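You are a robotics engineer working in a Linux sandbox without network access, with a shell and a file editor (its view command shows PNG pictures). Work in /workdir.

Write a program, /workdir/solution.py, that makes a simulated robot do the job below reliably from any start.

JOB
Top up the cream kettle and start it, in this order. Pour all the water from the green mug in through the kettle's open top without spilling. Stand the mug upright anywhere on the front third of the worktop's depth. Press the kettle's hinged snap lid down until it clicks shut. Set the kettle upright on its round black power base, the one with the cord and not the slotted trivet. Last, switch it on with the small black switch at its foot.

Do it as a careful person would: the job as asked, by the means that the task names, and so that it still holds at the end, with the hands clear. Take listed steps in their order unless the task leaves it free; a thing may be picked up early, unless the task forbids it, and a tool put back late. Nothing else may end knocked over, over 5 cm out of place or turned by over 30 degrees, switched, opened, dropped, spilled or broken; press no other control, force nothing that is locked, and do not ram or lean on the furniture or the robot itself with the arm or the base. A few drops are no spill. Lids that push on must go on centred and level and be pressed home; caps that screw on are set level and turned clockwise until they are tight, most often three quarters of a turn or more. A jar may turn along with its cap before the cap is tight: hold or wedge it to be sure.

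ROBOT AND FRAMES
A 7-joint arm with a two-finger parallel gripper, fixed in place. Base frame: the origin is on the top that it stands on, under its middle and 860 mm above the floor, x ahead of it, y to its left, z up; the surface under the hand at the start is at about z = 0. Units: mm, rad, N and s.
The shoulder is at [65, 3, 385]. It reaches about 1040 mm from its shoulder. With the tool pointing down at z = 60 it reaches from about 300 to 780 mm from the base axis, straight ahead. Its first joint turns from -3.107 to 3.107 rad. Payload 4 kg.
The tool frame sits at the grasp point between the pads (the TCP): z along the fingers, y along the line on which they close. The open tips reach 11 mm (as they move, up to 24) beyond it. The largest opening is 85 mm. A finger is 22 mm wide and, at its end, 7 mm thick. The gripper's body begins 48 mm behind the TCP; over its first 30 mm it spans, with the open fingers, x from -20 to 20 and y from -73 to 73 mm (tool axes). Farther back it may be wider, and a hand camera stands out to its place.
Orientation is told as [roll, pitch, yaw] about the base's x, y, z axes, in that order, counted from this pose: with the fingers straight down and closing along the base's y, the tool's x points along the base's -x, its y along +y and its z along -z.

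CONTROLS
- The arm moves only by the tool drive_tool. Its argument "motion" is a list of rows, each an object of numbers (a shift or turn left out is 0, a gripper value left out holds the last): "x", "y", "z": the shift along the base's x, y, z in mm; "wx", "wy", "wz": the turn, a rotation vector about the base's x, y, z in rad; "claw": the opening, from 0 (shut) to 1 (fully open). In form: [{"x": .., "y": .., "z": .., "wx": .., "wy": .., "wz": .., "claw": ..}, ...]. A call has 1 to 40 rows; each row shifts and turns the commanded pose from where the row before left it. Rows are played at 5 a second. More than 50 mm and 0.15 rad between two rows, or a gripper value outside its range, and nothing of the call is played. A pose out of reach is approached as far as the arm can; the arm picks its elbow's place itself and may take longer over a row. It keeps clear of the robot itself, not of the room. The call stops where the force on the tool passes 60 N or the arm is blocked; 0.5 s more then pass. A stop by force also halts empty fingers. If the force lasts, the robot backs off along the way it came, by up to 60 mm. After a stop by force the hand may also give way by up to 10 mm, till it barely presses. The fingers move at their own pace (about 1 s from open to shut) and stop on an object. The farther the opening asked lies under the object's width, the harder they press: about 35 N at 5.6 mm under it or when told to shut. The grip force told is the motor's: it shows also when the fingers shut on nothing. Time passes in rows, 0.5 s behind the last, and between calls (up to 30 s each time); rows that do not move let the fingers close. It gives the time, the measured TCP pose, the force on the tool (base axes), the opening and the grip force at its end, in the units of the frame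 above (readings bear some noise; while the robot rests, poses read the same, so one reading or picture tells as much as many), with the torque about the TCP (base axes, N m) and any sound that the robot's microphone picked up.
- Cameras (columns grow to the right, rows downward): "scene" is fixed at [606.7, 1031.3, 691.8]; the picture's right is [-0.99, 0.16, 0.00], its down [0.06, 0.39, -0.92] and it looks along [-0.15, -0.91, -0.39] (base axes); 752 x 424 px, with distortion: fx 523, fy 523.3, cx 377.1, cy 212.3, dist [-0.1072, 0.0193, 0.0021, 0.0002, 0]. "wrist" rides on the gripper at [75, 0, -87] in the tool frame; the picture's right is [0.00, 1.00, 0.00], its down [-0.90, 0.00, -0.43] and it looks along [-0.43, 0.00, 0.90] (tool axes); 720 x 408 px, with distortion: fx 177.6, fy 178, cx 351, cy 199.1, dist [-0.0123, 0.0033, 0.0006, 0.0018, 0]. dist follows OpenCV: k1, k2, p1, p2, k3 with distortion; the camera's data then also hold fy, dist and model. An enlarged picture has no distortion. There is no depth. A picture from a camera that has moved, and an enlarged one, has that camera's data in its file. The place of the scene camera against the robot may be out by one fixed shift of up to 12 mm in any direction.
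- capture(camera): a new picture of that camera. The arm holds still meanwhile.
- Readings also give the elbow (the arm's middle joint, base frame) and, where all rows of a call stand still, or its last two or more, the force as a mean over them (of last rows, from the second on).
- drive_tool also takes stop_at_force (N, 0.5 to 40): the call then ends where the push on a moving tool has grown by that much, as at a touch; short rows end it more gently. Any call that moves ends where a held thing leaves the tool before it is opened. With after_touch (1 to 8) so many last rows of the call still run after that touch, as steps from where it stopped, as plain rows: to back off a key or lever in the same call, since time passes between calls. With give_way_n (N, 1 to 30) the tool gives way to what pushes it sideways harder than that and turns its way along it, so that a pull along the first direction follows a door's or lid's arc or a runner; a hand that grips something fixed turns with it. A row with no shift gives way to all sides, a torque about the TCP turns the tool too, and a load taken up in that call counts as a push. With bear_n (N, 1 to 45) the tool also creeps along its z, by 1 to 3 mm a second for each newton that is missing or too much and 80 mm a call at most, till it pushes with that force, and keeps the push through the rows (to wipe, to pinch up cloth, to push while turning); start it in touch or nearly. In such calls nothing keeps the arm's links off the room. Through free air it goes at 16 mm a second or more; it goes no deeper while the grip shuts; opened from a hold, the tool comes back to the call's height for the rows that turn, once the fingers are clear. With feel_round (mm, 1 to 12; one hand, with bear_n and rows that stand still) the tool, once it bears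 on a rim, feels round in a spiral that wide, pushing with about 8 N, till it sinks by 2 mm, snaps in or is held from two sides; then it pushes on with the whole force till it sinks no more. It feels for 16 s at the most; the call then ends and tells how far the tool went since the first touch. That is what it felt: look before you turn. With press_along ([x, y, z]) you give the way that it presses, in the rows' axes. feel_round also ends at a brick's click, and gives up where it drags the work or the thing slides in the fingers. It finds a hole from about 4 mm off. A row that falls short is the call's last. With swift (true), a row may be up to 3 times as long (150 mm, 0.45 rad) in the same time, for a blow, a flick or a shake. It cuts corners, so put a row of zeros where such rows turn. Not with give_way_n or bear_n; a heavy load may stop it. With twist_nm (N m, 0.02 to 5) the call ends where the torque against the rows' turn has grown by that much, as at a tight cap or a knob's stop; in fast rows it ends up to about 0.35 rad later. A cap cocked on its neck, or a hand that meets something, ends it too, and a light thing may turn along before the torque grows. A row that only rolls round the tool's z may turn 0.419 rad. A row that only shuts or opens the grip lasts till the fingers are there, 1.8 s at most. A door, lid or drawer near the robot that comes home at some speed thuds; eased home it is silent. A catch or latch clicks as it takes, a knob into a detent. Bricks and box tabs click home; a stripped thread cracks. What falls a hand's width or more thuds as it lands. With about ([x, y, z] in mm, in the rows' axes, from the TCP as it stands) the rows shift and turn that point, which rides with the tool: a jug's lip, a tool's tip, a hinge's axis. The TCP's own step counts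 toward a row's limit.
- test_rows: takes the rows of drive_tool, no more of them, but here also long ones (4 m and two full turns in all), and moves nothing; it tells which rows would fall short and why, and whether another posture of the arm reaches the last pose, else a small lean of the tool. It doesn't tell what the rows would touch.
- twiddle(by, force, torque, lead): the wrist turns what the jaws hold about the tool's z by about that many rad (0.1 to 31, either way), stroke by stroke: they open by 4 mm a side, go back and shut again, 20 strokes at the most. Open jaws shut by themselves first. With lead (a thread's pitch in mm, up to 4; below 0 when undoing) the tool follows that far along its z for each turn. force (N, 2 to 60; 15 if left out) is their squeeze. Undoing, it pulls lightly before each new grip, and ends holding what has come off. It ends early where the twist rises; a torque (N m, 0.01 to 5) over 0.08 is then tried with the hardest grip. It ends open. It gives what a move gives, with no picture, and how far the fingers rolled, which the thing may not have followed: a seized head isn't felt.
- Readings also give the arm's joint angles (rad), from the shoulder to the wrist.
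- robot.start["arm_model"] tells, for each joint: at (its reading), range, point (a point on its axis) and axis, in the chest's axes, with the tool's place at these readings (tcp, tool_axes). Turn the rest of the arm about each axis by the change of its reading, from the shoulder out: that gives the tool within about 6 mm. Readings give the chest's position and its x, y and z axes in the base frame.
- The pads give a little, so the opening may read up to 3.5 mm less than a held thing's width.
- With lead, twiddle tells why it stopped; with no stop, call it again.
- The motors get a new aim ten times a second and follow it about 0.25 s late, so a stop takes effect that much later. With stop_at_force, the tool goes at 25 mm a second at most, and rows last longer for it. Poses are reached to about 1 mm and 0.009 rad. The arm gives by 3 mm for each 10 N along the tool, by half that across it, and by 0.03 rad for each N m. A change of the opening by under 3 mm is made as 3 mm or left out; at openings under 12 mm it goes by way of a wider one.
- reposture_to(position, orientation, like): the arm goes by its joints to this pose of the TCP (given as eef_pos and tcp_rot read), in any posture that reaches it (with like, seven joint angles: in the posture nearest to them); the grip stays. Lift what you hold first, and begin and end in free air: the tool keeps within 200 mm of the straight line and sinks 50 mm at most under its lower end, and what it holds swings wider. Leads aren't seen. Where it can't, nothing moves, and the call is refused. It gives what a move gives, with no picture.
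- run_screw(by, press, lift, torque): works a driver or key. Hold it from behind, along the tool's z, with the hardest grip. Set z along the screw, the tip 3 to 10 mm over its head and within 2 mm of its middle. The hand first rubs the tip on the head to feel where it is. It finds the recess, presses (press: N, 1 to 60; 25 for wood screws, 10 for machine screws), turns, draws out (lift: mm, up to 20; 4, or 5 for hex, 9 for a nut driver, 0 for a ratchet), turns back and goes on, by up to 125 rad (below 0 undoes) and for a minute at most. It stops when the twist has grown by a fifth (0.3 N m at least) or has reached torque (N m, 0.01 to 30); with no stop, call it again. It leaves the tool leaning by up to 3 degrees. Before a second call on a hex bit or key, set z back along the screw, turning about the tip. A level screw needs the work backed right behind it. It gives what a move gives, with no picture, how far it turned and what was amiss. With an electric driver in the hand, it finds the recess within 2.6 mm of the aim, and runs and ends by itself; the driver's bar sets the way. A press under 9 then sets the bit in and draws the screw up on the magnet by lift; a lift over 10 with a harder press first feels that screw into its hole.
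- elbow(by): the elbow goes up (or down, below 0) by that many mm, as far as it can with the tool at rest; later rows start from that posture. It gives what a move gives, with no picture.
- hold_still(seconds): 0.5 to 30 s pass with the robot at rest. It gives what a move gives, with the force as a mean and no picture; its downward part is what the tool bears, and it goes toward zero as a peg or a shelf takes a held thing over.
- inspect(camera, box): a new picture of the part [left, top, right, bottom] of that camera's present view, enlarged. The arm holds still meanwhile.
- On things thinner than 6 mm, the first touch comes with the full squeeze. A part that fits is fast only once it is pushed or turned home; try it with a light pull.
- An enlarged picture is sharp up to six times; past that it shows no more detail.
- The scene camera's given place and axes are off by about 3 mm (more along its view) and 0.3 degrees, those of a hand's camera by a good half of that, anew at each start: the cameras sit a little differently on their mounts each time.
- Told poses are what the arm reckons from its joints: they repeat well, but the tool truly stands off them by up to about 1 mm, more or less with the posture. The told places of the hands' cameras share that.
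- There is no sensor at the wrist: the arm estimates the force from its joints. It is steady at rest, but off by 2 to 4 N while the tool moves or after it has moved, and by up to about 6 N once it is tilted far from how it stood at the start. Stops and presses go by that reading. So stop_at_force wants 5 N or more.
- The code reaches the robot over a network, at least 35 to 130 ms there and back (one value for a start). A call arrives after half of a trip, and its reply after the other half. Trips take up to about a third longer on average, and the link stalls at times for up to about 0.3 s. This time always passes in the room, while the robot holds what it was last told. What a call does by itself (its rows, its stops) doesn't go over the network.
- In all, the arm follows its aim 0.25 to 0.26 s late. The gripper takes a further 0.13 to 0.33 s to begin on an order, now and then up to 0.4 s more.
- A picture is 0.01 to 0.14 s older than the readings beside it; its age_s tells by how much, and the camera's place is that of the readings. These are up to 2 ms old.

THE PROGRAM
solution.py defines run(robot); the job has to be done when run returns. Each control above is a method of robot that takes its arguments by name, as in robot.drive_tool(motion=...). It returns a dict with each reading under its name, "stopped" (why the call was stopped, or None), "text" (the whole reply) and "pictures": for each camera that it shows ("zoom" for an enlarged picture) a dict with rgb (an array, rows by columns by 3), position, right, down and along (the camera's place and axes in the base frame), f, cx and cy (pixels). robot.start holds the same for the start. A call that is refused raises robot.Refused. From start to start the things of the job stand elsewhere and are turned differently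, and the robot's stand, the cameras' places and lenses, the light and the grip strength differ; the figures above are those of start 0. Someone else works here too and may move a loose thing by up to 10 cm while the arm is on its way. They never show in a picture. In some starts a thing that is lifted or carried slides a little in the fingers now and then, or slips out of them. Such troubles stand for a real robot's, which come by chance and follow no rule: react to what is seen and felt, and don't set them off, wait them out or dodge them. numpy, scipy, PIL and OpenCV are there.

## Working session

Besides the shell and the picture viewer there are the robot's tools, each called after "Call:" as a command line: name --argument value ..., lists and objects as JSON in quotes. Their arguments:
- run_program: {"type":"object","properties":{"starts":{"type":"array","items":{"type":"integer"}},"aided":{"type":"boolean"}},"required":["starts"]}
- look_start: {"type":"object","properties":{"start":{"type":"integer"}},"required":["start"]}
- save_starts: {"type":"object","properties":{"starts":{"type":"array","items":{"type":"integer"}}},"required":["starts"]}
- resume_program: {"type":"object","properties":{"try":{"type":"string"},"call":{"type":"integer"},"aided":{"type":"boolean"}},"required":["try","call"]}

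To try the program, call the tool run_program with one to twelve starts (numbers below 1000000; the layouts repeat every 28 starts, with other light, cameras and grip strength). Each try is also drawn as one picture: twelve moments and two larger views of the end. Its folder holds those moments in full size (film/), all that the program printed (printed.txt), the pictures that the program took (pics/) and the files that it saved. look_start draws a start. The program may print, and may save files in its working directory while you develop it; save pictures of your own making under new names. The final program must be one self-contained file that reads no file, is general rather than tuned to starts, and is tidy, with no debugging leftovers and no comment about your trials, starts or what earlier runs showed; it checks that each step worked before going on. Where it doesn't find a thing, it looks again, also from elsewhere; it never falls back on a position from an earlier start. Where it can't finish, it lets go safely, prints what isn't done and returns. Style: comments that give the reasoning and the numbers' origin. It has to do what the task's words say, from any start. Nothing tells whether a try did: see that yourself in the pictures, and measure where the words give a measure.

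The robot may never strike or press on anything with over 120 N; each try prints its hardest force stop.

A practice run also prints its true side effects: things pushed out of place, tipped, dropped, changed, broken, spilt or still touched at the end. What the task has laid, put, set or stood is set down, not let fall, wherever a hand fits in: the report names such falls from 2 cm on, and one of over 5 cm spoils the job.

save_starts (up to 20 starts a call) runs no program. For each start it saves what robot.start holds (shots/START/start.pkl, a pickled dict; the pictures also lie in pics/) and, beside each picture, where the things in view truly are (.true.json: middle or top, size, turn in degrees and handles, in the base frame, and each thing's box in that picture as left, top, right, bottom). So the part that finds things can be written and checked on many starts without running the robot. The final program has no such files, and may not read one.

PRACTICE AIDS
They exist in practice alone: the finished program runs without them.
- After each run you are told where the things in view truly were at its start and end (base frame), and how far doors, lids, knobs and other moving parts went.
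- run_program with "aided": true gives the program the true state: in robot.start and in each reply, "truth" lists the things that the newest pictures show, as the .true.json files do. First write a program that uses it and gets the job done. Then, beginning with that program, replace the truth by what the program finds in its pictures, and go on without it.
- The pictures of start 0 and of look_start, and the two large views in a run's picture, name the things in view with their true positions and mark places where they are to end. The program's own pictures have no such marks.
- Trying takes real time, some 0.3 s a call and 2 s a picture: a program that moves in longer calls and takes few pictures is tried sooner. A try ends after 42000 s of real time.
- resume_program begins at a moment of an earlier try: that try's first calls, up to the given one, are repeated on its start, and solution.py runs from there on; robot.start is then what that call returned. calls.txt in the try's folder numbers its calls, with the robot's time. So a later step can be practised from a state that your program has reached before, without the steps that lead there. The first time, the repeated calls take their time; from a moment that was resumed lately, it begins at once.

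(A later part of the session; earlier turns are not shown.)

```bash
cd /workdir && cat src/d_ways.py src/e_hand.py
```

```text
# ---------------------------------------------------------------- ways to do each step
# Each function gives the costs of many ways and a function that makes the legs of some.

STAND_OFF = 90.0  # the hand stops this far short of a thing and looks at it again
HOVER = 25.0  # a carried thing's last stop over the place where it is set down
OVER_LID, OVER_CLUTTER = 335.0, CLUTTER + 40  # carrying heights; the open lid's top is at 305
GRIP_WIDTH = {"mug": 2 * MUG_RADIUS, "kettle": 2 * KETTLE_HANDLE_RADIUS, "cord": 5.5}
OPENING = {"mug": FULL_OPENING, "kettle": 46.0, "cord": 26.0}  # some 10 mm beside a handle or cord
CORD_FREE = 18.0  # an opening that lets the cord go
WEIGHT = {"mug": 6.0, "kettle": 15.0}  # with their water, as the arm feels them
CAMERA = np.array([75, 0, -87.0])  # the wrist camera's place in the tool's frame


def slanted(turn, dip):
    """The direction with this heading that points down by this angle."""
    return times(np.cos(dip), heading(turn)) - times(np.sin(dip), UP)


def at_height(t, z):
    return raised(t, z - t[..., 2, 3])


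def across(start, spot, swing, z, steps=9):
    """Paths of an upright thing at the height z to a spot, turning by swing on the way."""
    share = np.linspace(0, 1, steps)
    places = place_of(start) + times(share, (spot - place_of(start))[..., None, :])
    return at_height(upright(places, yaw_of(start) + swing[:, None] * share), z)


def swings(start, yaw, long_way):
    """The turn from a pose's yaw to another yaw, the short or the long way round."""
    swing = wrapped(yaw - yaw_of(start))
    return swing - long_way * np.sign(swing) * 2 * np.pi


def taking(grip, name):
    """The legs on which the open hand comes to a grip along its fingers."""
    return [Leg(chain(backed(grip, STAND_OFF)), OPENING[name]),
            Leg(chain(backed(grip, STAND_OFF / 2), grip), OPENING[name], 6, (name,))]


def leaving(grip, name):
    return [Leg(chain(grip, backed(grip, STAND_OFF), steps=2), OPENING[name], 6, (name,))]


def holding(path, grip, name, margin=10.0, on=None):
    """The leg on which the hand carries a thing along a path of that thing."""
    load = (MUG_BALLS if name == "mug" else KETTLE_BALLS, inverse(grip), (name, on))
    return [Leg(path @ grip[..., None, :, :], GRIP_WIDTH[name] + 8 * (name == "kettle"), margin, (name,),
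                load, 0.0 if on else WEIGHT[name])]


def view_ways(points, steep, chance):
    """Poses from which the wrist camera sees these points, the more `steep` the more from
    right above. The fingers leave it free from 20 degrees over their line to 30 under it."""
    middle = points.mean(0) * [1, 1, 0]
    toward = bearing(middle)
    short, aside, z, dip, roll = choices([0, 70, 140, 220, 300], [-100, 0, 100], [430, 510, 590],
                                         np.arange(45, 91, 15) * DEG, np.array([0, 90, -90, 180]) * DEG)
    eyes = carried(upright(middle, toward), np.column_stack([-short, aside, z]))
    cameras = aimed(eyes, slanted(toward, dip), heading(toward) + UP) @ upright((0, 0, 0), roll)
    x, y, far = np.moveaxis(carried(inverse(cameras), points), -1, 0)
    seen = (np.abs(np.arctan2(x, far) + 5 * DEG) < 25 * DEG) & (np.abs(y) < 1.5 * far)
    cost = (3 * (1 - seen.mean(1)) + steep * np.hypot(short, aside) / z + z / 1000 + 0.05 * np.abs(roll)
            + RANDOM.uniform(0, chance, len(z)))
    return cost, lambda i: [Leg(chain(cameras[i] @ pose(-CAMERA)), FULL_OPENING, 45)]


def front_spots(world, away_from, apart):
    """Places along the middle of the front third, the better the farther from a thing."""
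    x, y = choices(np.arange(-700, -160, 30), -DEPTH / 6 + np.array([-35, 0, 35]))
    spots = carried(world.room, np.column_stack([x, y, 0 * x]))
    crowded = np.maximum(apart - np.linalg.norm(spots - place_of(away_from), axis=1), 0)
    return spots, crowded / 150 + np.abs(y + DEPTH / 6) / 200


def mug_grips(turn, dip, z, short):
    """Tool poses in the mug's frame across its middle, if the mug leaves room for them."""
    grips = backed(aimed(times(z, UP), slanted(turn, dip), heading(turn) + UP), short)
    handle = least_gap(lambda p: to_line(p, MUG_HANDLE), grips, finger_balls(80)) - MUG_HANDLE_RADIUS
    return grips[np.minimum(least_gap(to_mug, grips, PALM_BALLS), handle) > 4.5]


# To pour, the hand comes almost level with the mug's handle beyond the fingertips. It holds
# the mug at half its height, 5 mm short of its axis so that the palm clears the rim.
# Where there is no room for that, it comes more steeply and has to hold it higher.
POUR_GRIPS = np.concatenate([
    mug_grips(*choices(np.arange(-50, 51, 10) * DEG, np.array([14, 22]) * DEG, [48], [5])),
    mug_grips(*choices(np.r_[-50:51:20, 150:211:20] * DEG, np.array([36, 52]) * DEG, [64], [5]))])
TOP_GRIPS = mug_grips(*choices(np.r_[-45:46:15, 135:226:15] * DEG, np.array([55, 70, 85]) * DEG, [66], [0]))

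# The lip's height over the kettle's rim at each tilt, so that the mug's wall and foot clear
# the rim by 15 mm. Water first runs back along the wall, so the lip starts past the middle.
POUR_TILT = np.array([0, 15, 30, 45, 60, 75, 90, 102, 114]) * DEG
POUR_HEIGHT = np.array([122, 118, 106, 88, 66, 44, 26, 20, 20])
POUR_AHEAD = np.array([10, 10, 12, 14, 14, 12, 7, 1, -5])


def pouring(middle, lip, toward):
    """The mug's poses as it tilts over the point of its rim at the angle `lip`."""
    middle, lip, toward = (np.asarray(v)[:, None] for v in (middle, lip, toward))
    where = middle + times(POUR_AHEAD, heading(toward)) + times(POUR_HEIGHT, UP)
    tilt = turned(times(POUR_TILT, heading(toward + np.pi / 2)))
    return (pose(where, tilt) @ upright((0, 0, 0), toward - lip)
            @ pose(-MUG_RADIUS * heading(lip) - MUG_HEIGHT * UP))


def pour_ways(world, mug, held=None):
    """From the mug's pose to the end of the pour. The open lid often forces the mug higher.
    Water that meets a finger or the handle is thrown about, so the lip keeps from both."""
    grips = POUR_GRIPS if held is None else held[None]
    which, aside, toward, extra, shy = choices(
        range(len(grips)), np.arange(-52.5, 53, 15) * DEG, np.arange(0, 360, 10) * DEG,
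        [5, 35, 65, 100, 115], [0, 8])
    which = which.astype(int)
    lip = wrapped(bearing(grips[which, :, 2]) + aside)
    swing = swings(mug, toward - lip, 0)
    cost = (extra / 110 + shy / 40 + 0.6 * (aside / (60 * DEG)) ** 4 + 0.1 * np.abs(swing)
            + np.maximum(60 - np.abs(lip) / DEG, 0) / 50 + 0.5 * (grips[which, 2, 2] < -0.5))
    middle = carried(world.kettle, times(-shy, EX) + times(KETTLE_HEIGHT + extra, UP))

    def legs(i):
        grip, pour = grips[which[i]], pouring(middle[i], lip[i], toward[i])
        over = across(mug, place_of(pour[:, 0]), swing[i], OVER_LID)
        lift = taking(mug @ grip, "mug") + holding(
            chain(raised(mug, HOVER), over[:, 0], steps=4), grip, "mug")
        return (lift if held is None else []) + holding(over, grip, "mug") + holding(
            np.concatenate([chain(over[:, -1], pour[:, 0], steps=2), pour[:, 1:]], 1), grip, "mug", 12)

    return np.where(np.abs(lip) > 39 * DEG, cost, np.inf), legs


def down_ways(world, name, thing, grip, hold, here):
    """From a thing's pose in the air to a place on the front third, and off it. The place is
    well away from the other thing, or, with `here`, right below if that is free."""
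    spots, cost = front_spots(world, world.kettle if name == "mug" else world.mug, 380)
    if here and world.on_front_third(thing, 6 + (MUG_RADIUS if name == "mug" else KETTLE_FOOT)):
        spots, cost = np.vstack([spots, place_of(thing)]), np.r_[cost + 1, 0]
    which, swing, z = choices(range(len(spots)), np.arange(-240, 241, 15) * DEG,
                              np.unique(np.maximum(thing[2, 3], [HOVER, OVER_CLUTTER, OVER_LID])))
    which = which.astype(int)

    def legs(i):
        over = across(thing, spots[which[i]], swing[i], z[i, None], 13)
        down = chain(over[:, -1], at_height(over[:, -1], HOVER), steps=4)
        return (holding(chain(thing, over[:, 0], steps=3)[:, 1:], hold, name, 0, "top")
                + holding(over, hold, name, 5) + holding(down, hold, name, 5)
                + leaving(at_height(over[:, -1], 0) @ grip, name))

    return cost[which] + 0.08 * np.abs(swing) + (z - thing[2, 3]) / 200, legs


def shift_ways(world, name, goal):
    """To stand the mug or the kettle at a goal from where it can be taken for its step.
    The mug is lifted from above; the kettle is drawn over the worktop."""
    thing = getattr(world, name)
    grips, costs, z = ((TOP_GRIPS, 1 + TOP_GRIPS[:, 2, 2], HOVER) if name == "mug"
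                       else (DRAW_GRIPS, DRAW_COSTS, 0))
    which, long_way = choices(range(len(grips)), [0, 1]).astype(int)
    grip, swing = grips[which], swings(thing, yaw_of(goal), long_way)

    def legs(i):
        path = across(thing, place_of(goal), swing[i], z, 13)
        return (taking(thing @ grip[i], name) + holding(path[:, 1:], grip[i], name, 5, "top")
                + leaving(goal @ grip[i], name))

    return np.where(np.abs(swing) < 230 * DEG, costs[which] + 0.2 * np.abs(swing), np.inf), legs


def pointing(lean, toward, roll):
    """Poses of the shut hand, leaning to point toward a heading, that have the lowest part of
    the fingertips at the origin: the middle of their end, of an edge, or a corner."""
    tools = aimed((0, 0, 0), slanted(toward, np.pi / 2 - lean), heading(toward) + UP) @ upright((0, 0, 0), roll)
    corners = carried(tools, np.array([[x, y, tip_reach(0)] for x in (-10, 10) for y in (-6, 6)]))
    weight = np.exp(-corners[..., 2:] / 1.5)
    lowest = (weight * corners).sum(1) / weight.sum(1)
    lowest[:, 2] = corners[..., 2].min(1)
    return pose(-lowest) @ tools


def pressing(spot, hands, touch):
    """The legs on which the fingertips come to a spot and straight down on it."""
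    on = pose(spot) @ hands
    return [Leg(chain(backed(raised(on, 20), STAND_OFF)), 0), Leg(chain(raised(on, 20)), 0, 7),
            Leg(chain(raised(on, -4)), 0, 4, (touch,))]


def lid_ways(world):
    """The fingertips sweep the open lid over by its knob; a lid that lies on its catch they
    press straight down on its knob, since a push from the side would slide the kettle."""
    lean, toward, roll = choices(np.array([6, 18, 30, 42, 54]) * DEG, np.arange(0, 360, 20) * DEG,
                                 np.array([0, 90, -90]) * DEG)
    hands = pointing(lean, toward, roll)
    knob = carried(lid_frame(world.lid), KNOB[None])[0]
    behind, swept, knob = carried(world.kettle, knob + np.array([[42, 0, -4], [-50, 0, -4], [0, 0, 0]]))

    def legs(i):
        if world.lid < LID_OPEN / 2:
            return pressing(knob, hands[i], "lid")
        start = pose(behind) @ hands[i]
        return [Leg(chain(backed(start, STAND_OFF)), 0), Leg(chain(start), 0, 10),
                Leg(chain(pose(swept) @ hands[i]), 0, 10, ("lid",))]

    return lean ** 2 + 0.15 * np.abs(roll), legs


def switch_ways(world):
    """The hand leans in from outside, so that it clears the kettle's body and handle."""
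    lean, aside, roll = choices(np.array([12, 24, 36]) * DEG, np.arange(-60, 61, 30) * DEG,
                                np.array([0, 90, -90, 180]) * DEG)
    paddle = world.kettle @ switch_frame()
    hands = pointing(lean, yaw_of(paddle) + np.pi + aside, roll)
    return (lean ** 2 + 0.1 * np.abs(aside) + 0.15 * np.abs(roll),
            lambda i: pressing(carried(paddle, PRESS_POINT[None])[0], hands[i], "switch"))


def off_cord(tools):
    """A freed cord lies on the lower pad, which would drag it; so the hand leaves almost level."""
    out = pose(-50 * slanted(bearing(tools[..., 2]), 12 * DEG)) @ tools
    return chain(tools, out, backed(out, 60), steps=2)


def cord_ways(world, rim):
    """To pinch a cord that runs from the base's far rim across it to the plug, 50 mm along,
    where a finger fits under it, and to lead it round till it is 45 degrees from the plug. It
    is taut, so the pinch may get no farther from the plug. The base turns along and is drawn
    a little to that side, so the side away from the trivet is better."""
    lean, toward, flip, twist, side = choices(
        np.arange(18, 61, 6) * DEG, np.arange(0, 360, 10) * DEG, [-1, 1], [0, 0.15, 0.3, 0.4, 0.5], [-1, 1])
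    middle, plug, share = place_of(world.base), world.plug(), np.linspace(0, 1, 9)
    sweep = side * ((side * (bearing(plug - middle) - bearing(rim - middle))) % (2 * np.pi) - 45 * DEG)
    turns = bearing(rim - middle) + times(sweep, share)
    cords = middle + times(BASE_RADIUS - 10 * share, heading(turns)) + times(rim[2], UP) - plug
    spots = plug + times(np.minimum(np.linalg.norm(cords, axis=-1), np.linalg.norm(rim - plug) - 50), unit(cords))
    spots[..., 2] = np.maximum(spots[..., 2], 42)
    hands = backed(aimed((0, 0, 0), slanted(toward, np.pi / 2 - lean), times(flip, plug - rim)), 12)

    def legs(i):
        path = upright(spots[i], times(twist[i] * sweep[i], share)) @ hands[i, None]
        return [Leg(chain(backed(path[:, 0], STAND_OFF), path[:, 0], steps=2), OPENING["cord"], 3, ("top",)),
                Leg(path, GRIP_WIDTH["cord"], 3, ("top",)),
                Leg(off_cord(path[:, -1]), CORD_FREE, 2, ("top",))]

    return lean ** 2 + (np.cos(turns[:, 4] - yaw_of(world.room)) < 0), legs


def draw_grips():
    """Tool poses in the kettle's frame that pinch the top bar of its handle from above, and
    their costs. Those that lean over the lid or aside reach a handle by the wall. The knob is
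    no hold, since a pull on it undoes the lid's catch."""
    dip, lean, side = choices(np.arange(55, 126, 10) * DEG, np.array([0, -18, 18, -36, 36]) * DEG, [-1, 1])
    grips = about([0, 0, 180], times(lean, EX)) @ aimed([98, 0, 184], slanted(0 * dip, dip), times(side, EX))
    lid = least_gap(lambda p: to_lid(p, 0), grips, hand_balls(OPENING["kettle"]))
    return grips[lid > 5], (1 + grips[:, 2, 2] + np.abs(lean))[lid > 5]


def wrench_grips():
    """Tool poses in the kettle's frame with one finger inside the upright bar of the handle
    and one outside it. Pads on the bar's sides would let the 1.5 kg swing down between them;
    for the same reason the fingers lie square to the handle's plane. They dip but little,
    since a steep hand would bear the bar on its very tips."""
    side, dip = choices([-1, 1], np.array([12, 21, 30]) * DEG)
    return backed(aimed([125, 0, 124], slanted(side * 90 * DEG, dip), UP), -5)


def wedged(grips, angle):
    """Such grips, rolled so far that the pads' edges wedge the bar and bear the kettle level."""
    return grips @ upright((0, 0, 0), angle * np.sign(grips[..., 1, 2]))


def wedge_at(width):
    """The wedge's angle, from how far the bar has prised the pads apart."""
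    angles = np.linspace(0, 50 * DEG, 26)
    return np.interp(width, GRIP_WIDTH["kettle"] / np.cos(angles) + FINGER_WIDTH * np.tan(angles), angles)


(DRAW_GRIPS, DRAW_COSTS), WRENCH_GRIPS = draw_grips(), wrench_grips()
BASE_YAWS = np.arange(0, 360, 5) * DEG


def base_yaw_costs(arm, world):
    """How well the kettle's handle and switch are clear, and the switch can be pressed, for
    each turn of the kettle on its base."""
    costs = []
    for yaw in BASE_YAWS:
        there = world.but(kettle=upright(place_of(world.base) + BASE_SEAT * UP, yaw), lid=0)
        room = least_gap(lambda p: there.distance(p, ("kettle",)), there.kettle, KETTLE_JUTS)
        cost, legs = switch_ways(there)
        press = spare_room(arm, there, legs(np.arange(len(cost)))) if room > 5 else np.zeros(1)
        costs.append(2 / (1 + (press > 0).sum()) + 4 / room if (press > 0).any() else np.inf)
    return np.array(costs)


def kettle_ways(world, yaw_costs, kettle, grips, holds, taken=False):
    """From the kettle's pose to the base, and off its handle. `grips` are the hand's poses
    on the standing kettle, `holds` those on the hanging one."""
    which, yaw, long_way = choices(range(len(grips)), range(len(BASE_YAWS)), [0, 1]).astype(int)
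    swing = swings(kettle, BASE_YAWS[yaw], long_way)
    dip = -np.arcsin(grips[which, 2, 2])
    cost = yaw_costs[yaw] + 0.1 * np.abs(swing) + 2 * np.maximum(dip - 21 * DEG, 0)
    # Where the base is close under the plug, the wide foot comes down in front of that.
    above = place_of(world.base) + OVER_CLUTTER * UP
    above += world.room[:3, 1] * np.clip(KETTLE_FOOT + 25 - world.distance(above, ("clutter", "kettle")), 0, 25)

    def legs(i):
        grip, hold = grips[which[i]], holds[which[i]]
        over = across(kettle, above, swing[i], OVER_CLUTTER, 13)
        seated = upright(place_of(world.base) + BASE_SEAT * UP, BASE_YAWS[yaw[i]])
        lift = taking(kettle @ grip, "kettle") + holding(
            chain(raised(kettle, HOVER), over[:, 0], steps=2), hold, "kettle", 6)
        down = holding(chain(over[:, -1], raised(seated, 2 * HOVER), steps=2)[:, 1:], hold, "kettle", 4)
        return (([] if taken else lift) + holding(over, hold, "kettle", 6) + down
                + [Leg(chain(seated @ hold), OPENING["kettle"], 6, ("kettle",))]
                + leaving(seated @ grip, "kettle"))

    return np.where(np.abs(swing) < 260 * DEG, cost, np.inf), legs


def goals(world, name):
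    """Where to stand a thing that can't be taken where it is, the likeliest first. The hand
    has most room for the mug from the open front, and for the kettle with its handle toward
    the arm; a handle that is by the wall may have to be turned to the back first."""
    other, best_out, yaws = ((world.kettle, 330, [-130, -90, -50]) if name == "mug"
                             else (world.mug, 600, [-150, -168, 175, -60]))
    thing, (spots, cost) = getattr(world, name), front_spots(world, other, 330)
    cost += np.linalg.norm(spots - place_of(thing), axis=1) / 300
    cost += np.maximum(np.abs(np.linalg.norm(spots[:, :2] - [60, 0], axis=1) - best_out) - 40, 0) / 80
    which, yaw = choices(range(len(spots)), np.array(yaws) * DEG + yaw_of(world.room))
    cost = cost[which.astype(int)] + 0.15 * np.abs(swings(thing, yaw, 0))
    order = np.argsort(cost + RANDOM.uniform(0, 0.4, len(cost)))[:40]
    return upright(spots[which[order].astype(int)], yaw[order])
# ---------------------------------------------------------------- the robot's controls

FINGERS_DOWN = np.diag([-1.0, 1, -1])  # the tool's axes at roll, pitch and yaw 0
ROW_TIME, MOST_ROWS = 0.2, 40


class Hand:
    """Moves in terms of poses, and keeps the latest readings."""

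    def __init__(self, robot):
        self.robot, self.arm, self.clicks = robot, Arm(robot.start), 0
        self.note(robot.start)

    def note(self, reply):
        turn = Rotation.from_euler("xyz", reply["tcp_rot"]).as_matrix()
        self.tool = pose(reply["eef_pos"], turn @ FINGERS_DOWN)
        self.q, self.width = np.array(reply["joint angles"]), reply["grip_width"]
        self.squeeze, self.stopped = reply["finger_force"], reply.get("stopped")
        self.clicks += str(reply.get("heard")).count("click")

    def wait(self, seconds=0.5):
        self.note(self.robot.hold_still(seconds=seconds))

    def open_to(self, width):
        self.note(self.robot.drive_tool(motion=[{"claw": width / FULL_OPENING}]))

    def glide(self, path, speed=150.0, swing=0.5, **options):
        """Along the poses, at no more than these mm and rad a second, easing in and out.
        Rows count from the measured pose, which makes up for the arm's sag under a load.
        Tells whether the end was reached."""
        path = np.concatenate([self.tool[None], np.reshape(path, (-1, 4, 4))])
        shift, turn = (np.linalg.norm(v, axis=-1) for v in gap_between(path[:-1], path[1:]))
        due = np.r_[0, np.cumsum(np.maximum(shift / speed, turn / swing) / ROW_TIME + 1e-6)]
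        calls = int(np.ceil(due[-1] / (MOST_ROWS - 3)))
        count = int(np.ceil(due[-1] / calls)) + 2
        ease = np.minimum(3, np.minimum(np.arange(count) + 1, count - np.arange(count)))
        for call in range(calls):
            at = np.interp((call + np.r_[0, np.cumsum(ease)] / ease.sum()) * due[-1] / calls,
                           due, np.arange(len(path)))
            before = np.minimum(at.astype(int), len(path) - 2)
            poses = part_way(path[before], path[before + 1], at - before)
            rows = np.concatenate(gap_between(poses[:-1], poses[1:]), 1).tolist()
            self.note(self.robot.drive_tool(
                motion=[dict(zip(("x", "y", "z", "wx", "wy", "wz"), row)) for row in rows], **options))
            if self.stopped:
                return False
        return True

    def move(self, path, *pace, **options):
        """A glide on which nothing should be met."""
        goal = np.reshape(path, (-1, 4, 4))[-1]
        if not self.glide(path, *pace, **options):
            raise Trouble(f"a move was stopped: {self.stopped}")
        if np.linalg.norm(place_of(goal) - place_of(self.tool)) > 12:
            raise Trouble("a move fell short")

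    def travel(self, world, posture, goal):
        """By the joints to a posture, in hops so short that the arm keeps to the route."""
        route = find_route(self.arm, world, self.q, posture, max(self.width, 0))
        for a, b in zip(route, route[1:]):
            for q in np.linspace(a, b, 2 + int(np.abs(b - a).max() / 0.6))[1:]:
                tool = self.arm.forward(q)[0]
                turn = Rotation.from_matrix(tool[:3, :3] @ FINGERS_DOWN).as_euler("xyz")
                self.note(self.robot.reposture_to(
                    position=place_of(tool).tolist(), orientation=turn.tolist(), like=q.tolist()))
                if self.stopped:
                    raise Trouble(f"the arm was stopped on its way: {self.stopped}")
        if np.linalg.norm(place_of(goal) - place_of(self.tool)) > 2:
            self.move(goal)
```

```bash
cd /workdir && cat src/f_models.py src/g_eyes.py
```

```text
# ---------------------------------------------------------------- how the things look
# A mesh is a stack of four-cornered faces, each with the colour that it shows. Unlike the
# shapes above, which are rounded up, the meshes follow the outlines as closely as they can.

GREEN, CREAM, DARK, PALE, VAGUE, NOTHING = range(6)  # what is vague shines and has no sure edge
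Mesh = namedtuple("Mesh", "faces colours")


def joined(*meshes):
    return Mesh(*(np.concatenate(part) for part in zip(*meshes)))


def placed(frame, mesh):
    return Mesh(carried(frame, mesh.faces), mesh.colours)


def skin(rings, colour):
    """Faces between rings of points, cut so short that nearer ones can be drawn over farther."""
    rings = np.concatenate([np.linspace(a, b, 1 + int(np.linalg.norm(a - b, axis=1).max() / 18), False)
                            for a, b in zip(rings, rings[1:])] + [rings[-1][None]])
    beside = np.roll(rings, -1, 1)
    faces = np.stack([rings[:-1], beside[:-1], beside[1:], rings[1:]], 2).reshape(-1, 4, 3)
    return Mesh(faces, np.full(len(faces), colour))


def lathe(profile, colour, count=36, middle=(0, 0, 0)):
    """A round shape from its (radius, height) pairs, told from the outside's bottom up."""
    return skin([ring(radius, z, count, middle) for radius, z in profile], colour)


def tube(line, thick, wide, colour):
    """A bar along a line in the x-z plane, with half its thickness and half its width."""
    frames = aimed(line, np.gradient(line, axis=0), EY)
    return skin(carried(frames, ring(1, 0, 12) * [wide, thick, 0]), colour)


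def block(low, high, colour):
    outline = np.array([[0, 0, 0], [1, 0, 0], [1, 1, 0], [0, 1, 0.0]])
    shut = outline * [0, 1, 0] + 0.5 * EX
    return skin(low + np.array([shut, outline, outline + UP, shut + UP]) * np.subtract(high, low), colour)


@cache
def kettle_mesh(lid):
    cover = lathe([(0, 192), (52, 192), (52, 197), (59, 197), (59, 200.5), (40, 204.5), (0, 208)], DARK)
    cover.faces[..., 0] = np.maximum(cover.faces[..., 0], -42)
    knob = lathe([(5.5, 207), (5.5, 217), (12, 219), (12, 224.5), (8, 226.5), (0, 226.5)], DARK, 12, KNOB * EX)
    switch = joined(block([98, -12.7, 18], [126, 12.7, 24], DARK), block([76, -4, 19], [100, 4, 24], DARK))
    return joined(lathe([(0, 0), (79, 0), (77, 15)], DARK),  # foot
                  lathe([(77.5, 15), (60, 194)], CREAM),  # body
                  lathe([(59.7, 194), (59.7, 195.7), (56.7, 195.7)], PALE),  # steel rim
                  lathe([(56.7, 195.7), (60, 110), (0, 110)], DARK),  # inside
                  lathe([(12, 160), (26, 197), (0, 197)], VAGUE, 12, -53 * EX),  # steel spout
                  block([57.7, -13.4, 197], [63.7, 13.4, 203], DARK),  # hinge
                  tube(KETTLE_HANDLE, 11.2, 11.4, DARK), placed(switch_frame(), switch),
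                  placed(lid_frame(lid), joined(cover, knob)))


MUG_MESH = joined(lathe([(0, 0), (36.5, 0), (37.2, 6), (40.5, 94), (37.5, 95.4)], GREEN),
                  lathe([(37.5, 95.4), (35.3, 94), (35.3, 9)], PALE),
                  lathe([(35.3, 9), (0, 9)], DARK), tube(MUG_HANDLE, 5.1, 7.1, GREEN))
BASE_MESH = lathe([(89.5, 0), (89.5, 24.5), (83, 24.5), (83, BASE_SEAT), (0, BASE_SEAT)], DARK, 60)


def mesh_of(name, lid):
    return {"mug": MUG_MESH, "base": BASE_MESH}.get(name) or kettle_mesh(lid)
# ---------------------------------------------------------------- seeing

STEPS = np.arange(-24, 25)  # places across an outline at which the picture's edges are rated
# About a third of what a true edge of each colour rates; a model that wants an edge where
# there is none loses that much.
CHANCE = np.array([0.25, 0.2, 0.25, 0.12])
Outline = namedtuple("Outline", "points across colours length")
# A match's evidence is the sum of its outlines' ratings, its quality their mean.
Match = namedtuple("Match", "pose shift evidence quality lengths")
NO_MATCH = Match(None, None, -np.inf, 0, None)


def colour_maps(rgb, white):
    """How green, how cream and how dark each pixel is against the worktop's colour. The
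    mug has 0.4 more green than it, the kettle 0.08 less blue; wood is redder than either."""
    r, g, b = np.moveaxis(cv2.GaussianBlur((rgb / white).astype(np.float32), (0, 0), 0.6), -1, 0)
    light = (r + 2 * g + b) / 4
    green = (g - np.maximum(r, b)) / (g + 0.15) / 0.25
    cream = (np.minimum(r + 0.02, g) - b - 3 * np.maximum(r - g, 0)) / (g + 0.1) / 0.07
    cream = (np.clip(cv2.GaussianBlur(cream, (0, 0), 1), 0, 1) * np.clip(4 * light - 1.2, 0, 1)
             * np.clip(1.5 - 3 * green, 0, 1))
    return np.dstack([np.clip(green, 0, 1), cream, np.clip(1.2 - light, 0, 1.2)])


def rated(fall, colours):
    """How well edges suit an outline, from the fall of the colour maps across them: by the
    fall in its own colour, and less by any change, since gloss can hide the colour."""
    own = np.einsum("ijk,ik->ij", fall, np.eye(4, 3, dtype=np.float32)[colours])
    change = np.hypot(fall[..., GREEN], fall[..., DARK])
    return 0.65 * own / np.hypot(own, 0.25) + 0.35 * change / np.hypot(change, 0.15) - CHANCE[colours, None]


class Picture:
    def __init__(self, data, white):
        self.rgb, self.maps = data["rgb"], colour_maps(data["rgb"], white)
        self.eye = self.told = np.array(data["position"])
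        self.axes = np.array([data["right"], data["down"], data["along"]]).T
        self.f, self.middle = np.array([data["f"], data.get("fy", data["f"])]), np.array([data["cx"], data["cy"]])
        self.dist, self.size = data.get("dist", [0] * 5), np.array(self.rgb.shape[1::-1])
        self.robot = self.cover = np.full(self.size[::-1], FAR, np.float32)

    def light(self):
        return np.log(self.rgb.mean(2, np.float32) + 8)

    def distorted(self, xy):
        k1, k2, p1, p2, k3 = self.dist
        r2 = (xy ** 2).sum(-1, keepdims=True)
        return xy * (1 + r2 * (k1 + r2 * (k2 + r2 * k3)) + 2 * (xy @ [p2, p1])[..., None]) + r2 * [p2, p1]

    def project(self, points):
        """Pixels; what is behind the camera or far beside the picture lands just outside it."""
        p = (points - self.eye) @ self.axes
        xy = p[..., :2] / np.maximum(p[..., 2:], 1e-3)
        beside = np.abs(xy * self.f / (0.8 * self.size + np.abs(self.middle - self.size / 2)))
        xy /= np.maximum(np.maximum(beside[..., :1], beside[..., 1:]), 1)
        return self.distorted(xy) * self.f + self.middle

    def rays(self, pixels):
        xy = seen = (pixels - self.middle) / self.f
        for _ in range(5):
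            xy = xy + seen - self.distorted(xy)
        return unit(xy @ self.axes.T[:2] + self.axes[:, 2])

    def far(self, points):
        return np.linalg.norm(points - self.eye, axis=-1)

    def scale(self, points):
        """Pixels to the mm at these points."""
        return self.f[0] / max(np.median((points - self.eye) @ self.axes[:, 2]), 50)

    def read(self, image, pixels, far):
        """An image's values at a table of pixels, and whether what is that far away shows there."""
        values, cover = (cv2.remap(layer, pixels.astype(np.float32), None, cv2.INTER_LINEAR)
                         for layer in (image, self.cover))
        return values, cover > far

    def read_at(self, image, points):
        return self.read(image, self.project(points), self.far(points))

    def draw(self, faces, colours, corner=0, zoom=1, size=None):
        """The distance and the colour of the nearest face at each pixel of a part of the picture."""
        toward = faces.mean(1) - self.eye
        outward = np.cross(faces[:, 2] - faces[:, 0], faces[:, 3] - faces[:, 1])
        shown = ((toward * outward).sum(1) < 0) & ((faces - self.eye) @ self.axes[:, 2] > 5).all(1)
        far, colours = np.linalg.norm(toward[shown], axis=1), colours[shown]
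        corners = np.rint((self.project(faces[shown]) - corner) * zoom * 16).astype(np.int32)
        canvas = np.full((*(self.size if size is None else size)[::-1], 2), [FAR, NOTHING], np.float32)
        for i in np.argsort(-far):
            cv2.fillConvexPoly(canvas, corners[i], (far[i], float(colours[i])), shift=4)
        return canvas[..., 0], canvas[..., 1]

    def hide(self, parts):
        """Notes which pixels the robot's balls cover, and from what distance on."""
        discs = carried(aimed(parts[:, :3], self.eye - parts[:, :3], self.axes[:, 1] + 0.01),
                        times(parts[:, 3:], ring(1.05, 0, 10)))
        self.robot = self.cover = cv2.erode(self.draw(discs, np.zeros(len(parts)))[0], np.ones((5, 5)))

    def outline(self, mesh, most=600):
        """Points on the borders of a mesh's colours, the directions from inside to outside in
        the picture, and how many pixels of border each point stands for."""
        pixels = np.clip(self.project(mesh.faces[::3, 0]), 0, self.size)
        corner, size = pixels.min(0) - 8, np.ptp(pixels, axis=0) + 16
        zoom = max(most / 3 / size.max(), 1)
        far, colour = self.draw(*mesh, corner, zoom, (size * zoom).astype(int))
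        far, sure = cv2.erode(far, None), cv2.dilate(np.uint8(colour == VAGUE), None) == 0
        found = []
        for c in (GREEN, CREAM, DARK, PALE):
            mask = np.uint8(colour == c)
            y, x = np.nonzero((mask > cv2.erode(mask, None)) & sure)
            soft = cv2.GaussianBlur(np.float32(mask), (0, 0), 1.2)
            found.append(np.column_stack([x, y, far[y, x], np.full(len(x), c)] + [
                -cv2.Sobel(soft, -1, *d)[y, x] for d in ((1, 0), (0, 1))]))
        found = np.vstack(found)
        found = found[np.hypot(found[:, 4], found[:, 5]) > 0.6]
        every = 1 + len(found) // most
        pixels, far, colours, across = np.split(found[::every], [2, 3, 4], 1)
        points = self.eye + far * self.rays(pixels / zoom + corner)
        fine = max(self.scale(points), 1) if len(points) else 1  # the meshes are no finer than 1 mm
        return Outline(points, unit(across), colours[:, 0].astype(int), every / zoom / fine)

    def ratings(self, outline, step):
        """The ratings at places across an outline, `step` pixels apart, and the length that shows."""
        pixels = self.project(outline.points)[:, None] + times(STEPS * step, outline.across[:, None])
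        maps, free = self.read(self.maps, pixels, self.far(outline.points)[:, None])
        blur, free = max(1.5, 0.9 / step), ndimage.minimum_filter1d(free, 5)
        shown = free[:, -STEPS[0]]
        ratings = rated(-2.5 * blur * ndimage.gaussian_filter1d(maps, blur, 1, 1), outline.colours)
        return ratings * free * shown[:, None] * outline.length, shown.sum() * outline.length

    def scan(self, mesh, guesses, shifts):
        """The evidence for each of some poses close together, moved by each of the shifts."""
        blur = np.clip(4 * self.scale(place_of(guesses) + 80 * UP), 1.2, 5)
        soft = cv2.GaussianBlur(self.maps, (0, 0), blur)
        falls = np.dstack([cv2.Sobel(soft, -1, *d, scale=-2.5 * blur / 8) for d in ((1, 0), (0, 1))])
        evidence = np.zeros((len(guesses), len(shifts)))
        for i, guess in enumerate(guesses):
            outline = self.outline(placed(guess, mesh), 160)
            if len(outline.points):
                fall, free = self.read_at(falls, outline.points[:, None] + shifts)
                fall = (outline.across[:, None, None].astype(np.float32) @ fall.reshape(*free.shape, 2, 3))[:, :, 0]
                evidence[i] = (rated(fall, outline.colours) * free).sum(0) * outline.length
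        return evidence


def nudged(frame, by):
    return frame @ pose(by[..., :3], turned(by[..., 3:6]))


def fit(pictures, mesh, guess, spread, reaches):
    """Moves a mesh so that its outlines lie on the pictures' edges. `spread` tells how far
    it is likely to be off (three shifts, three turns) and how far the last picture's camera
    is. Each round looks `reach` mm to either side of the outlines, takes their motion as
    linear, and climbs by drawing samples ever closer around the best ones."""
    off, home, spread = np.zeros(9), pictures[-1].eye, np.array(spread)
    units = np.array([1, 1, 1, 0.014, 0.014, 0.014, 1, 1, 1])  # each moves an outline about 1 mm
    for reach in reaches:
        pictures[-1].eye, frame = home + off[6:], nudged(guess, off)
        slopes, ratings, lengths = [np.zeros((1, 9))], [np.zeros((1, len(STEPS)))], np.zeros(len(pictures))
        for i, picture in enumerate(pictures):
            outline = picture.outline(placed(frame, mesh))
            if len(outline.points):
                moved = carried(nudged(guess, off + np.diag(units)) @ inverse(frame), outline.points)
                moved[6:] -= np.eye(3)[:, None] * (picture is pictures[-1])
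                step = max(reach * picture.scale(outline.points) / 16, 0.3)
                motion = picture.project(moved) - picture.project(outline.points)
                rating, lengths[i] = picture.ratings(outline, step)
                slopes.append((motion * outline.across).sum(-1).T / step)
                ratings.append(rating)
        slopes, ratings = np.vstack(slopes), np.vstack(ratings)
        rows = np.arange(len(slopes)) * len(STEPS)
        best, scatter = np.zeros(9), np.diag(np.minimum(spread / units, reach / 2))
        for blur in (4, 3, 2, 1, 0.5, 0.5):
            tries = best + RANDOM.normal(size=(300, 9)) @ scatter
            at = np.clip(np.rint(tries @ slopes.T).astype(int) - STEPS[0], 0, len(STEPS) - 1) + rows
            evidence = ndimage.gaussian_filter1d(ratings, blur).ravel()[at].sum(1)
            evidence -= 2 * (((off + tries * units) / (spread + 1e-9)) ** 2).sum(1)
            top = tries[np.argsort(-evidence)[:30]]
            best = top.mean(0)
            scatter = np.linalg.qr((top - best) / np.sqrt(30) * 1.25, "r")
        off += best * units
    pictures[-1].eye = home
    return Match(nudged(guess, off), home + off[6:] - pictures[-1].told, evidence.max(),
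                 evidence.max() / max(lengths.sum(), 100), lengths)


def best_of(matches):
    return max([NO_MATCH, *matches], key=lambda match: match.evidence)


def robot_balls(hand):
    """The hand, the arm's links and the stand's post and plate, as far as they hide things."""
    fingers = hand_balls(np.clip(hand.width, 0, FULL_OPENING))
    joints = hand.arm.forward(hand.q)[1][[1, 1, 3, 5]] * [[1, 1, 0], [1, 1, 1], [1, 1, 1], [1, 1, 1]]
    return np.vstack([np.column_stack([carried(hand.tool, fingers[:, :3]), fingers[:, 3]]),
                      balls(np.linspace(joints[:-1], joints[1:], 12), 60),
                      balls(np.linspace([-62, 175, 100], [-62, 175, 900], 24), 45),
                      balls(choices(range(-80, 110, 26), range(-105, 205, 28), [80]).T, 28)])


def darkening(picture, frames, ends, across):
    """For each frame and each of many lines side by side, how surely a picture turns darker
    across that line. `across` holds the lines' offsets, in even steps."""
    lines = np.linspace(*ends, 30)[:, None] + across
    light, free = (values.reshape(-1, *lines.shape[:2])
                   for values in picture.read_at(picture.light(), carried(frames, lines.reshape(-1, 3))))
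    fall = -ndimage.gaussian_filter1d(light, 1.5, 2, 1) / np.linalg.norm(across[1] - across[0])
    return (np.tanh(30 * fall) * ndimage.minimum_filter1d(free, 9, 2)).mean(1)


def square(half, step, z=0):
    side = np.arange(-half, half + 1, step)
    return choices(side, side, [z]).T


FLOOR, TOP_THICKNESS = -860.0, 30.0
# An outline that lies on its thing rates 0.2 to 0.5 on average, one on other things 0.1.
GOOD, FAIR = 0.25, 0.14
TILE = 128  # the worktop is searched in squares so small that a thing looks alike all over each
# The inner faces of the open pads, where they show on average.
PADS = joined(*[block([-11, y - 0.2, -26], [11, y + 0.2, 11], DARK) for y in (-44, 44)])


class Eyes:
    """Finds things in a pair of pictures. Neither camera is quite where it is told to be:
    the wrist's is placed by the fingers that it sees, the scene's by things that both see."""

    def __init__(self, robot, hand):
        self.robot, self.hand = robot, hand
        self.whites, self.pictures, self.overviews = [128, 128], [], []
        self.mounts, self.shift, self.scene = [], np.zeros(3), None

    def scene_picture(self, around):
        """All of the scene, or an enlarged part round a kettle that is in view."""
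        if around is not None:
            middle = place_of(around @ pose(80 * UP))[None]
            box = np.clip(self.scene.project(middle) + times([-210, 210], [self.scene.scale(middle)]),
                          0, self.scene.size).astype(int)
            if np.ptp(box, axis=0).min() > 40:
                reply = self.robot.inspect(camera="scene", box=box.ravel().tolist())
                return Picture(reply["pictures"]["zoom"], self.whites[1])
        self.scene = Picture(self.robot.capture(camera="scene")["pictures"]["scene"], self.whites[1])
        return self.scene

    def look(self, around=None):
        wrist = Picture(self.robot.capture(camera="wrist")["pictures"]["wrist"], self.whites[0])
        scene, tool = self.scene_picture(around), self.hand.tool
        self.pictures = [wrist, scene]
        if self.hand.width > FULL_OPENING - 1:
            pads = fit([wrist], PADS, tool, [3, 3, 3, 0, 0, 0, 0, 0, 0], (6, 3, 1.5))
            if pads.quality > GOOD:
                self.mounts.append(-place_of(inverse(tool) @ pads.pose))
        wrist.eye = wrist.told + tool[:3, :3] @ np.median(self.mounts or [np.zeros(3)], 0)
        scene.eye = scene.told + self.shift
        for picture in self.pictures:
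            picture.hide(robot_balls(self.hand))

    def room(self, room):
        """The room's frame by the dark floor beside the worktop's front edge and at the side
        wall's foot, and by the gap at the worktop's end, in all overviews from the wrist."""
        self.overviews.append(self.pictures[0])
        # Without a guess: the arm faces roughly along the worktop, with the wall just in reach.
        rounds = [(75, 330, 8), (3, 45, 1.5)] if room is None else [(3, 45, 1.5)]
        room = pose([800, 100, 0]) if room is None else room
        for turn, reach, step in rounds:
            frames = upright((0, 0, 0), np.linspace(-turn, turn, 61) * DEG) @ room
            offsets, front, side = np.arange(-reach, reach, step), 0, 0
            for picture in self.overviews:
                z = -TOP_THICKNESS * (carried(inverse(room), picture.eye[None])[0, 1] > 0)
                front += darkening(picture, frames, [[-650, 0, z], [-100, 0, z]], times(offsets, EY))
                side += (darkening(picture, frames, [[0, -700, 0], [0, -10, 0]], times(offsets, EX)) / 2
                         - darkening(picture, frames, [[0, 150, FLOOR], [0, 1100, FLOOR]], times(offsets, EX)))
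            i = np.argmax(front.max(1) + side.max(1))
            room = frames[i] @ pose([offsets[side[i].argmax()], offsets[front[i].argmax()], 0])
        self.score = np.array([front[i].max(), side[i].max()]) / len(self.overviews)
        if min(front[i].max(), side[i].max()) < 0.25:  # a line in full view gives 0.6 to 1
            return None
        # The brighter half of the front third is bare worktop, which stands for white.
        spots = carried(room, choices(range(-640, -30, 20), range(-230, -20, 20), [0]).T)
        for i, picture in enumerate(self.pictures):
            colours, free = picture.read_at(picture.rgb, spots[None])
            if free.sum() > 30:
                light = colours[free].sum(1)
                self.whites[i] = np.median(colours[free][light >= np.median(light)], 0)
        return room

    def mind_others(self, name, world):
        """Lets the mug and the kettle hide what is behind them."""
        others = [placed(getattr(world, other), mesh_of(other, world.lid)) for other in ("mug", "kettle")
                  if other != name and getattr(world, other) is not None]
        for picture in self.pictures:
            picture.cover = picture.robot
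            if others:
                picture.cover = np.minimum(picture.robot, cv2.erode(picture.draw(*joined(*others))[0], None))

    def scanned(self, mesh, place, yaws, shifts):
        """The best evidence among these turns at these shifts from a place, and that pose."""
        evidence = sum(picture.scan(mesh, upright(place, yaws), shifts) for picture in self.pictures)
        turn, shift = np.unravel_index(evidence.argmax(), evidence.shape)
        return evidence.max(), upright(place + shifts[shift], yaws[turn])

    def search(self, name, world, tiles):
        """The best match in the squares round these places, by a coarse scan, then a fine one."""
        mesh, turns = mesh_of(name, world.lid), np.arange(0, 1 if name == "base" else 360) * DEG
        coarse = [self.scanned(mesh, tile, turns[::45], square(TILE / 2, 8)) for tile in tiles]
        coarse.sort(key=lambda pair: -pair[0])
        fine = [self.scanned(mesh, place_of(guess), turns[::10], square(18, 6))[1] for _, guess in coarse[:3]]
        matches = [self.refined(name, world, guess) for guess in fine]
        return best_of(match for match in matches if name != "base" or self.plain_black(match.pose))

    def plain_black(self, disc):
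        """The base has a seventh of the worktop's brightness all over; the trivet is grey,
        and striped by its slots. The wrist's picture is the sharper one."""
        for picture in self.pictures:
            maps, free = picture.read_at(picture.maps, carried(disc, square(44, 4, BASE_SEAT))[None])
            if free.mean() > 0.3:
                return np.percentile(maps[free][:, DARK], 10) > 0.9
        return False

    def refined(self, name, world, guess, reaches=(16, 8, 4)):
        on_base = (name == "kettle" and world.base is not None
                   and np.hypot(*place_of(inverse(world.base) @ guess)[:2]) < BASE_RADIUS)
        return fit(self.pictures, mesh_of(name, world.lid), at_height(guess, BASE_SEAT * on_base),
                   [10, 10, 0, 0, 0, 0.1 * (name != "base"), 5, 5, 5], reaches)

    def find(self, name, world):
        """Measures a standing thing; if it is not where it was, searches outward from there.
        Gives its pose or None, and the lid's angle."""
        self.mind_others(name, world)
        known = getattr(world, name)
        lids = (world.lid, LID_OPEN + LID_AJAR - world.lid) if name == "kettle" and world.lid else (world.lid,)

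        def with_lids(guess):
            return [(self.refined(name, world.but(lid=lid), guess), lid) for lid in lids if guess is not None]

        tiles = carried(world.room, choices(np.arange(-80, -800, -TILE), np.arange(-70, -700, -TILE), [0]).T)
        likely = (place_of(known) if known is not None
                  else carried(world.room, np.array([[-300, -600 if name == "base" else 100, 0]]))[0])
        tiles = tiles[np.argsort(np.linalg.norm(tiles - likely, axis=1))]
        found = [(NO_MATCH, world.lid)] + with_lids(known)
        for some in np.split(tiles, [8, 18]):
            if best_of(match for match, _ in found).quality < GOOD:
                found += with_lids(self.search(name, world, some).pose)
        match, lid = max(found, key=lambda pair: pair[0].evidence)
        self.match = match
        if match.quality < FAIR:
            return None, world.lid
        if match.quality > GOOD and match.lengths.min() > 200:
            self.shift = match.shift
        self.pictures[1].eye = self.pictures[1].told + match.shift
        return match.pose, lid

    def watch(self, name, world):
        """The new pose of a thing that is clearly no longer where it stood, else the old one."""
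        self.mind_others(name, world)
        known = getattr(world, name)
        still = self.match = fit(self.pictures, mesh_of(name, world.lid), known, [2, 2, 0, 0, 0, 0.02, 3, 3, 3], (4,))
        if still.quality > GOOD or still.lengths.sum() < 100:
            return known
        other = best_of([self.search(name, world, place_of(known) + square(TILE / 2, TILE)),
                         self.refined(name, world, known)])
        self.other = other
        return other.pose if other.quality > FAIR and other.evidence > 1.4 * max(still.evidence, 0) + 60 else known

    def in_hand(self, name, world):
        """The pose of the held thing, which may have slid down and tipped about the pads.
        The kettle may also have swung round its handle."""
        self.mind_others(name, world)
        thing, swings = getattr(world, name), name == "kettle"
        pads = pose(place_of(self.hand.tool), thing[:3, :3])
        hold = inverse(pads) @ thing
        mesh, spread = placed(hold, mesh_of(name, world.lid)), [3, 3, 6, 0.1, 0.1, 0.15 * swings, 3, 3, 3]
        best = fit(self.pictures, mesh, pads, spread, (12, 6, 3))
        for _ in range(3):
            if best.quality < GOOD:
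                guesses = nudged(pads, RANDOM.normal(size=(12, 6)) * [3, 3, 12, 0.1, 0.1, 0.35 * swings] - 10 * np.eye(6)[2])
                rough = best_of([best] + [fit(self.pictures, mesh, guess, spread, (20, 8)) for guess in guesses])
                best = fit(self.pictures, mesh, rough.pose, spread, (6, 3))
        self.match = best
        if best.quality < FAIR:
            return None
        self.pictures[1].eye = self.pictures[1].told + best.shift
        return best.pose @ hold

    def base_under(self, world):
        """The base measured in the same pictures as the kettle, so that the cameras' errors cancel."""
        self.mind_others("base", world)
        match = fit(self.pictures, BASE_MESH, world.base, [3, 3, 0, 0, 0, 0, 2, 2, 2], (8, 4, 2))
        self.match = match
        return match.pose if match.quality > FAIR else world.base

    def cord(self, world):
        """Where a cord that runs across the base to the plug comes over the far rim, or None.
        From above, it is a thin line a tenth lighter or darker than the smooth seat."""
        middle = place_of(world.base) + (BASE_RIM + 3) * UP
        frames = upright(middle, bearing(world.plug() - middle) + np.arange(-50, 51, 2) * DEG)
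        grid = square(72, 2).reshape(73, 73, 3)
        inside, picture, best = np.linalg.norm(grid, axis=-1) < 60, self.pictures[0], (0.08, None)
        self.score = 0
        for frame in frames:
            light, free = picture.read_at(picture.light(), carried(frame, grid))
            light = ndimage.uniform_filter1d(light, 9, 0)
            left, right = light - np.roll(light, 3, 1), light - np.roll(light, -3, 1)
            ridge = np.minimum(np.abs(left), np.abs(right)) * (left * right > 0) * free * inside
            ridge = np.minimum(ridge, 0.15).sum(0) / np.maximum(inside.sum(0), 44)
            self.score = max(self.score, ridge.max())
            if ridge.max() > best[0]:
                aside = grid[0, ridge.argmax(), 1]
                best = ridge.max(), carried(frame, np.array([[-np.sqrt(BASE_RADIUS ** 2 - aside ** 2), aside, 0]]))[0]
        return best[1]

    def tall(self, world, pictures):
        """A function that tells how far points are, sideways, from tall things near the base.
        A spot is low if a picture shows the board's wood, or the grey of worktop or trivet,
        through it at the height at which the food is widest."""
        half, cell = 330, 3
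        middle, count = place_of(world.base), 2 * half // cell + 1
        spots = square(half, cell, CLUTTER / 2).reshape(count, count, 3)
        low = np.hypot(spots[..., 0], spots[..., 1]) < BASE_RADIUS + 13
        for picture in pictures:
            colours, free = picture.read_at(cv2.blur(picture.rgb / self.whites[0], (3, 3)), middle + spots)
            r, g, b = np.moveaxis(colours, -1, 0)
            wood = (b < 0.74 * r) & (b < 0.9 * g) & (r > 1.1 * g)
            grey = (g > 0.22) & (np.ptp(colours, axis=-1) < 0.03 + 0.05 * g)
            bare = ndimage.binary_closing(free & (wood | grey))
            low |= ndimage.binary_opening(bare, iterations=7)  # without the glints on the food
        # Peeling 15 mm off the rest removes the cord and shadows; 12 mm more are put back on.
        core = cell * ndimage.distance_transform_edt(~low) > 15
        side = cell * (ndimage.distance_transform_edt(~core) - ndimage.distance_transform_edt(core)) - 15 - 12

        def distance(p):
            off = (p - middle)[..., :2]
            inside = ndimage.map_coordinates(side, np.moveaxis(off + half, -1, 0) / cell, order=1)
            return np.minimum(inside, half - np.linalg.norm(off, axis=-1))

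        return distance
```

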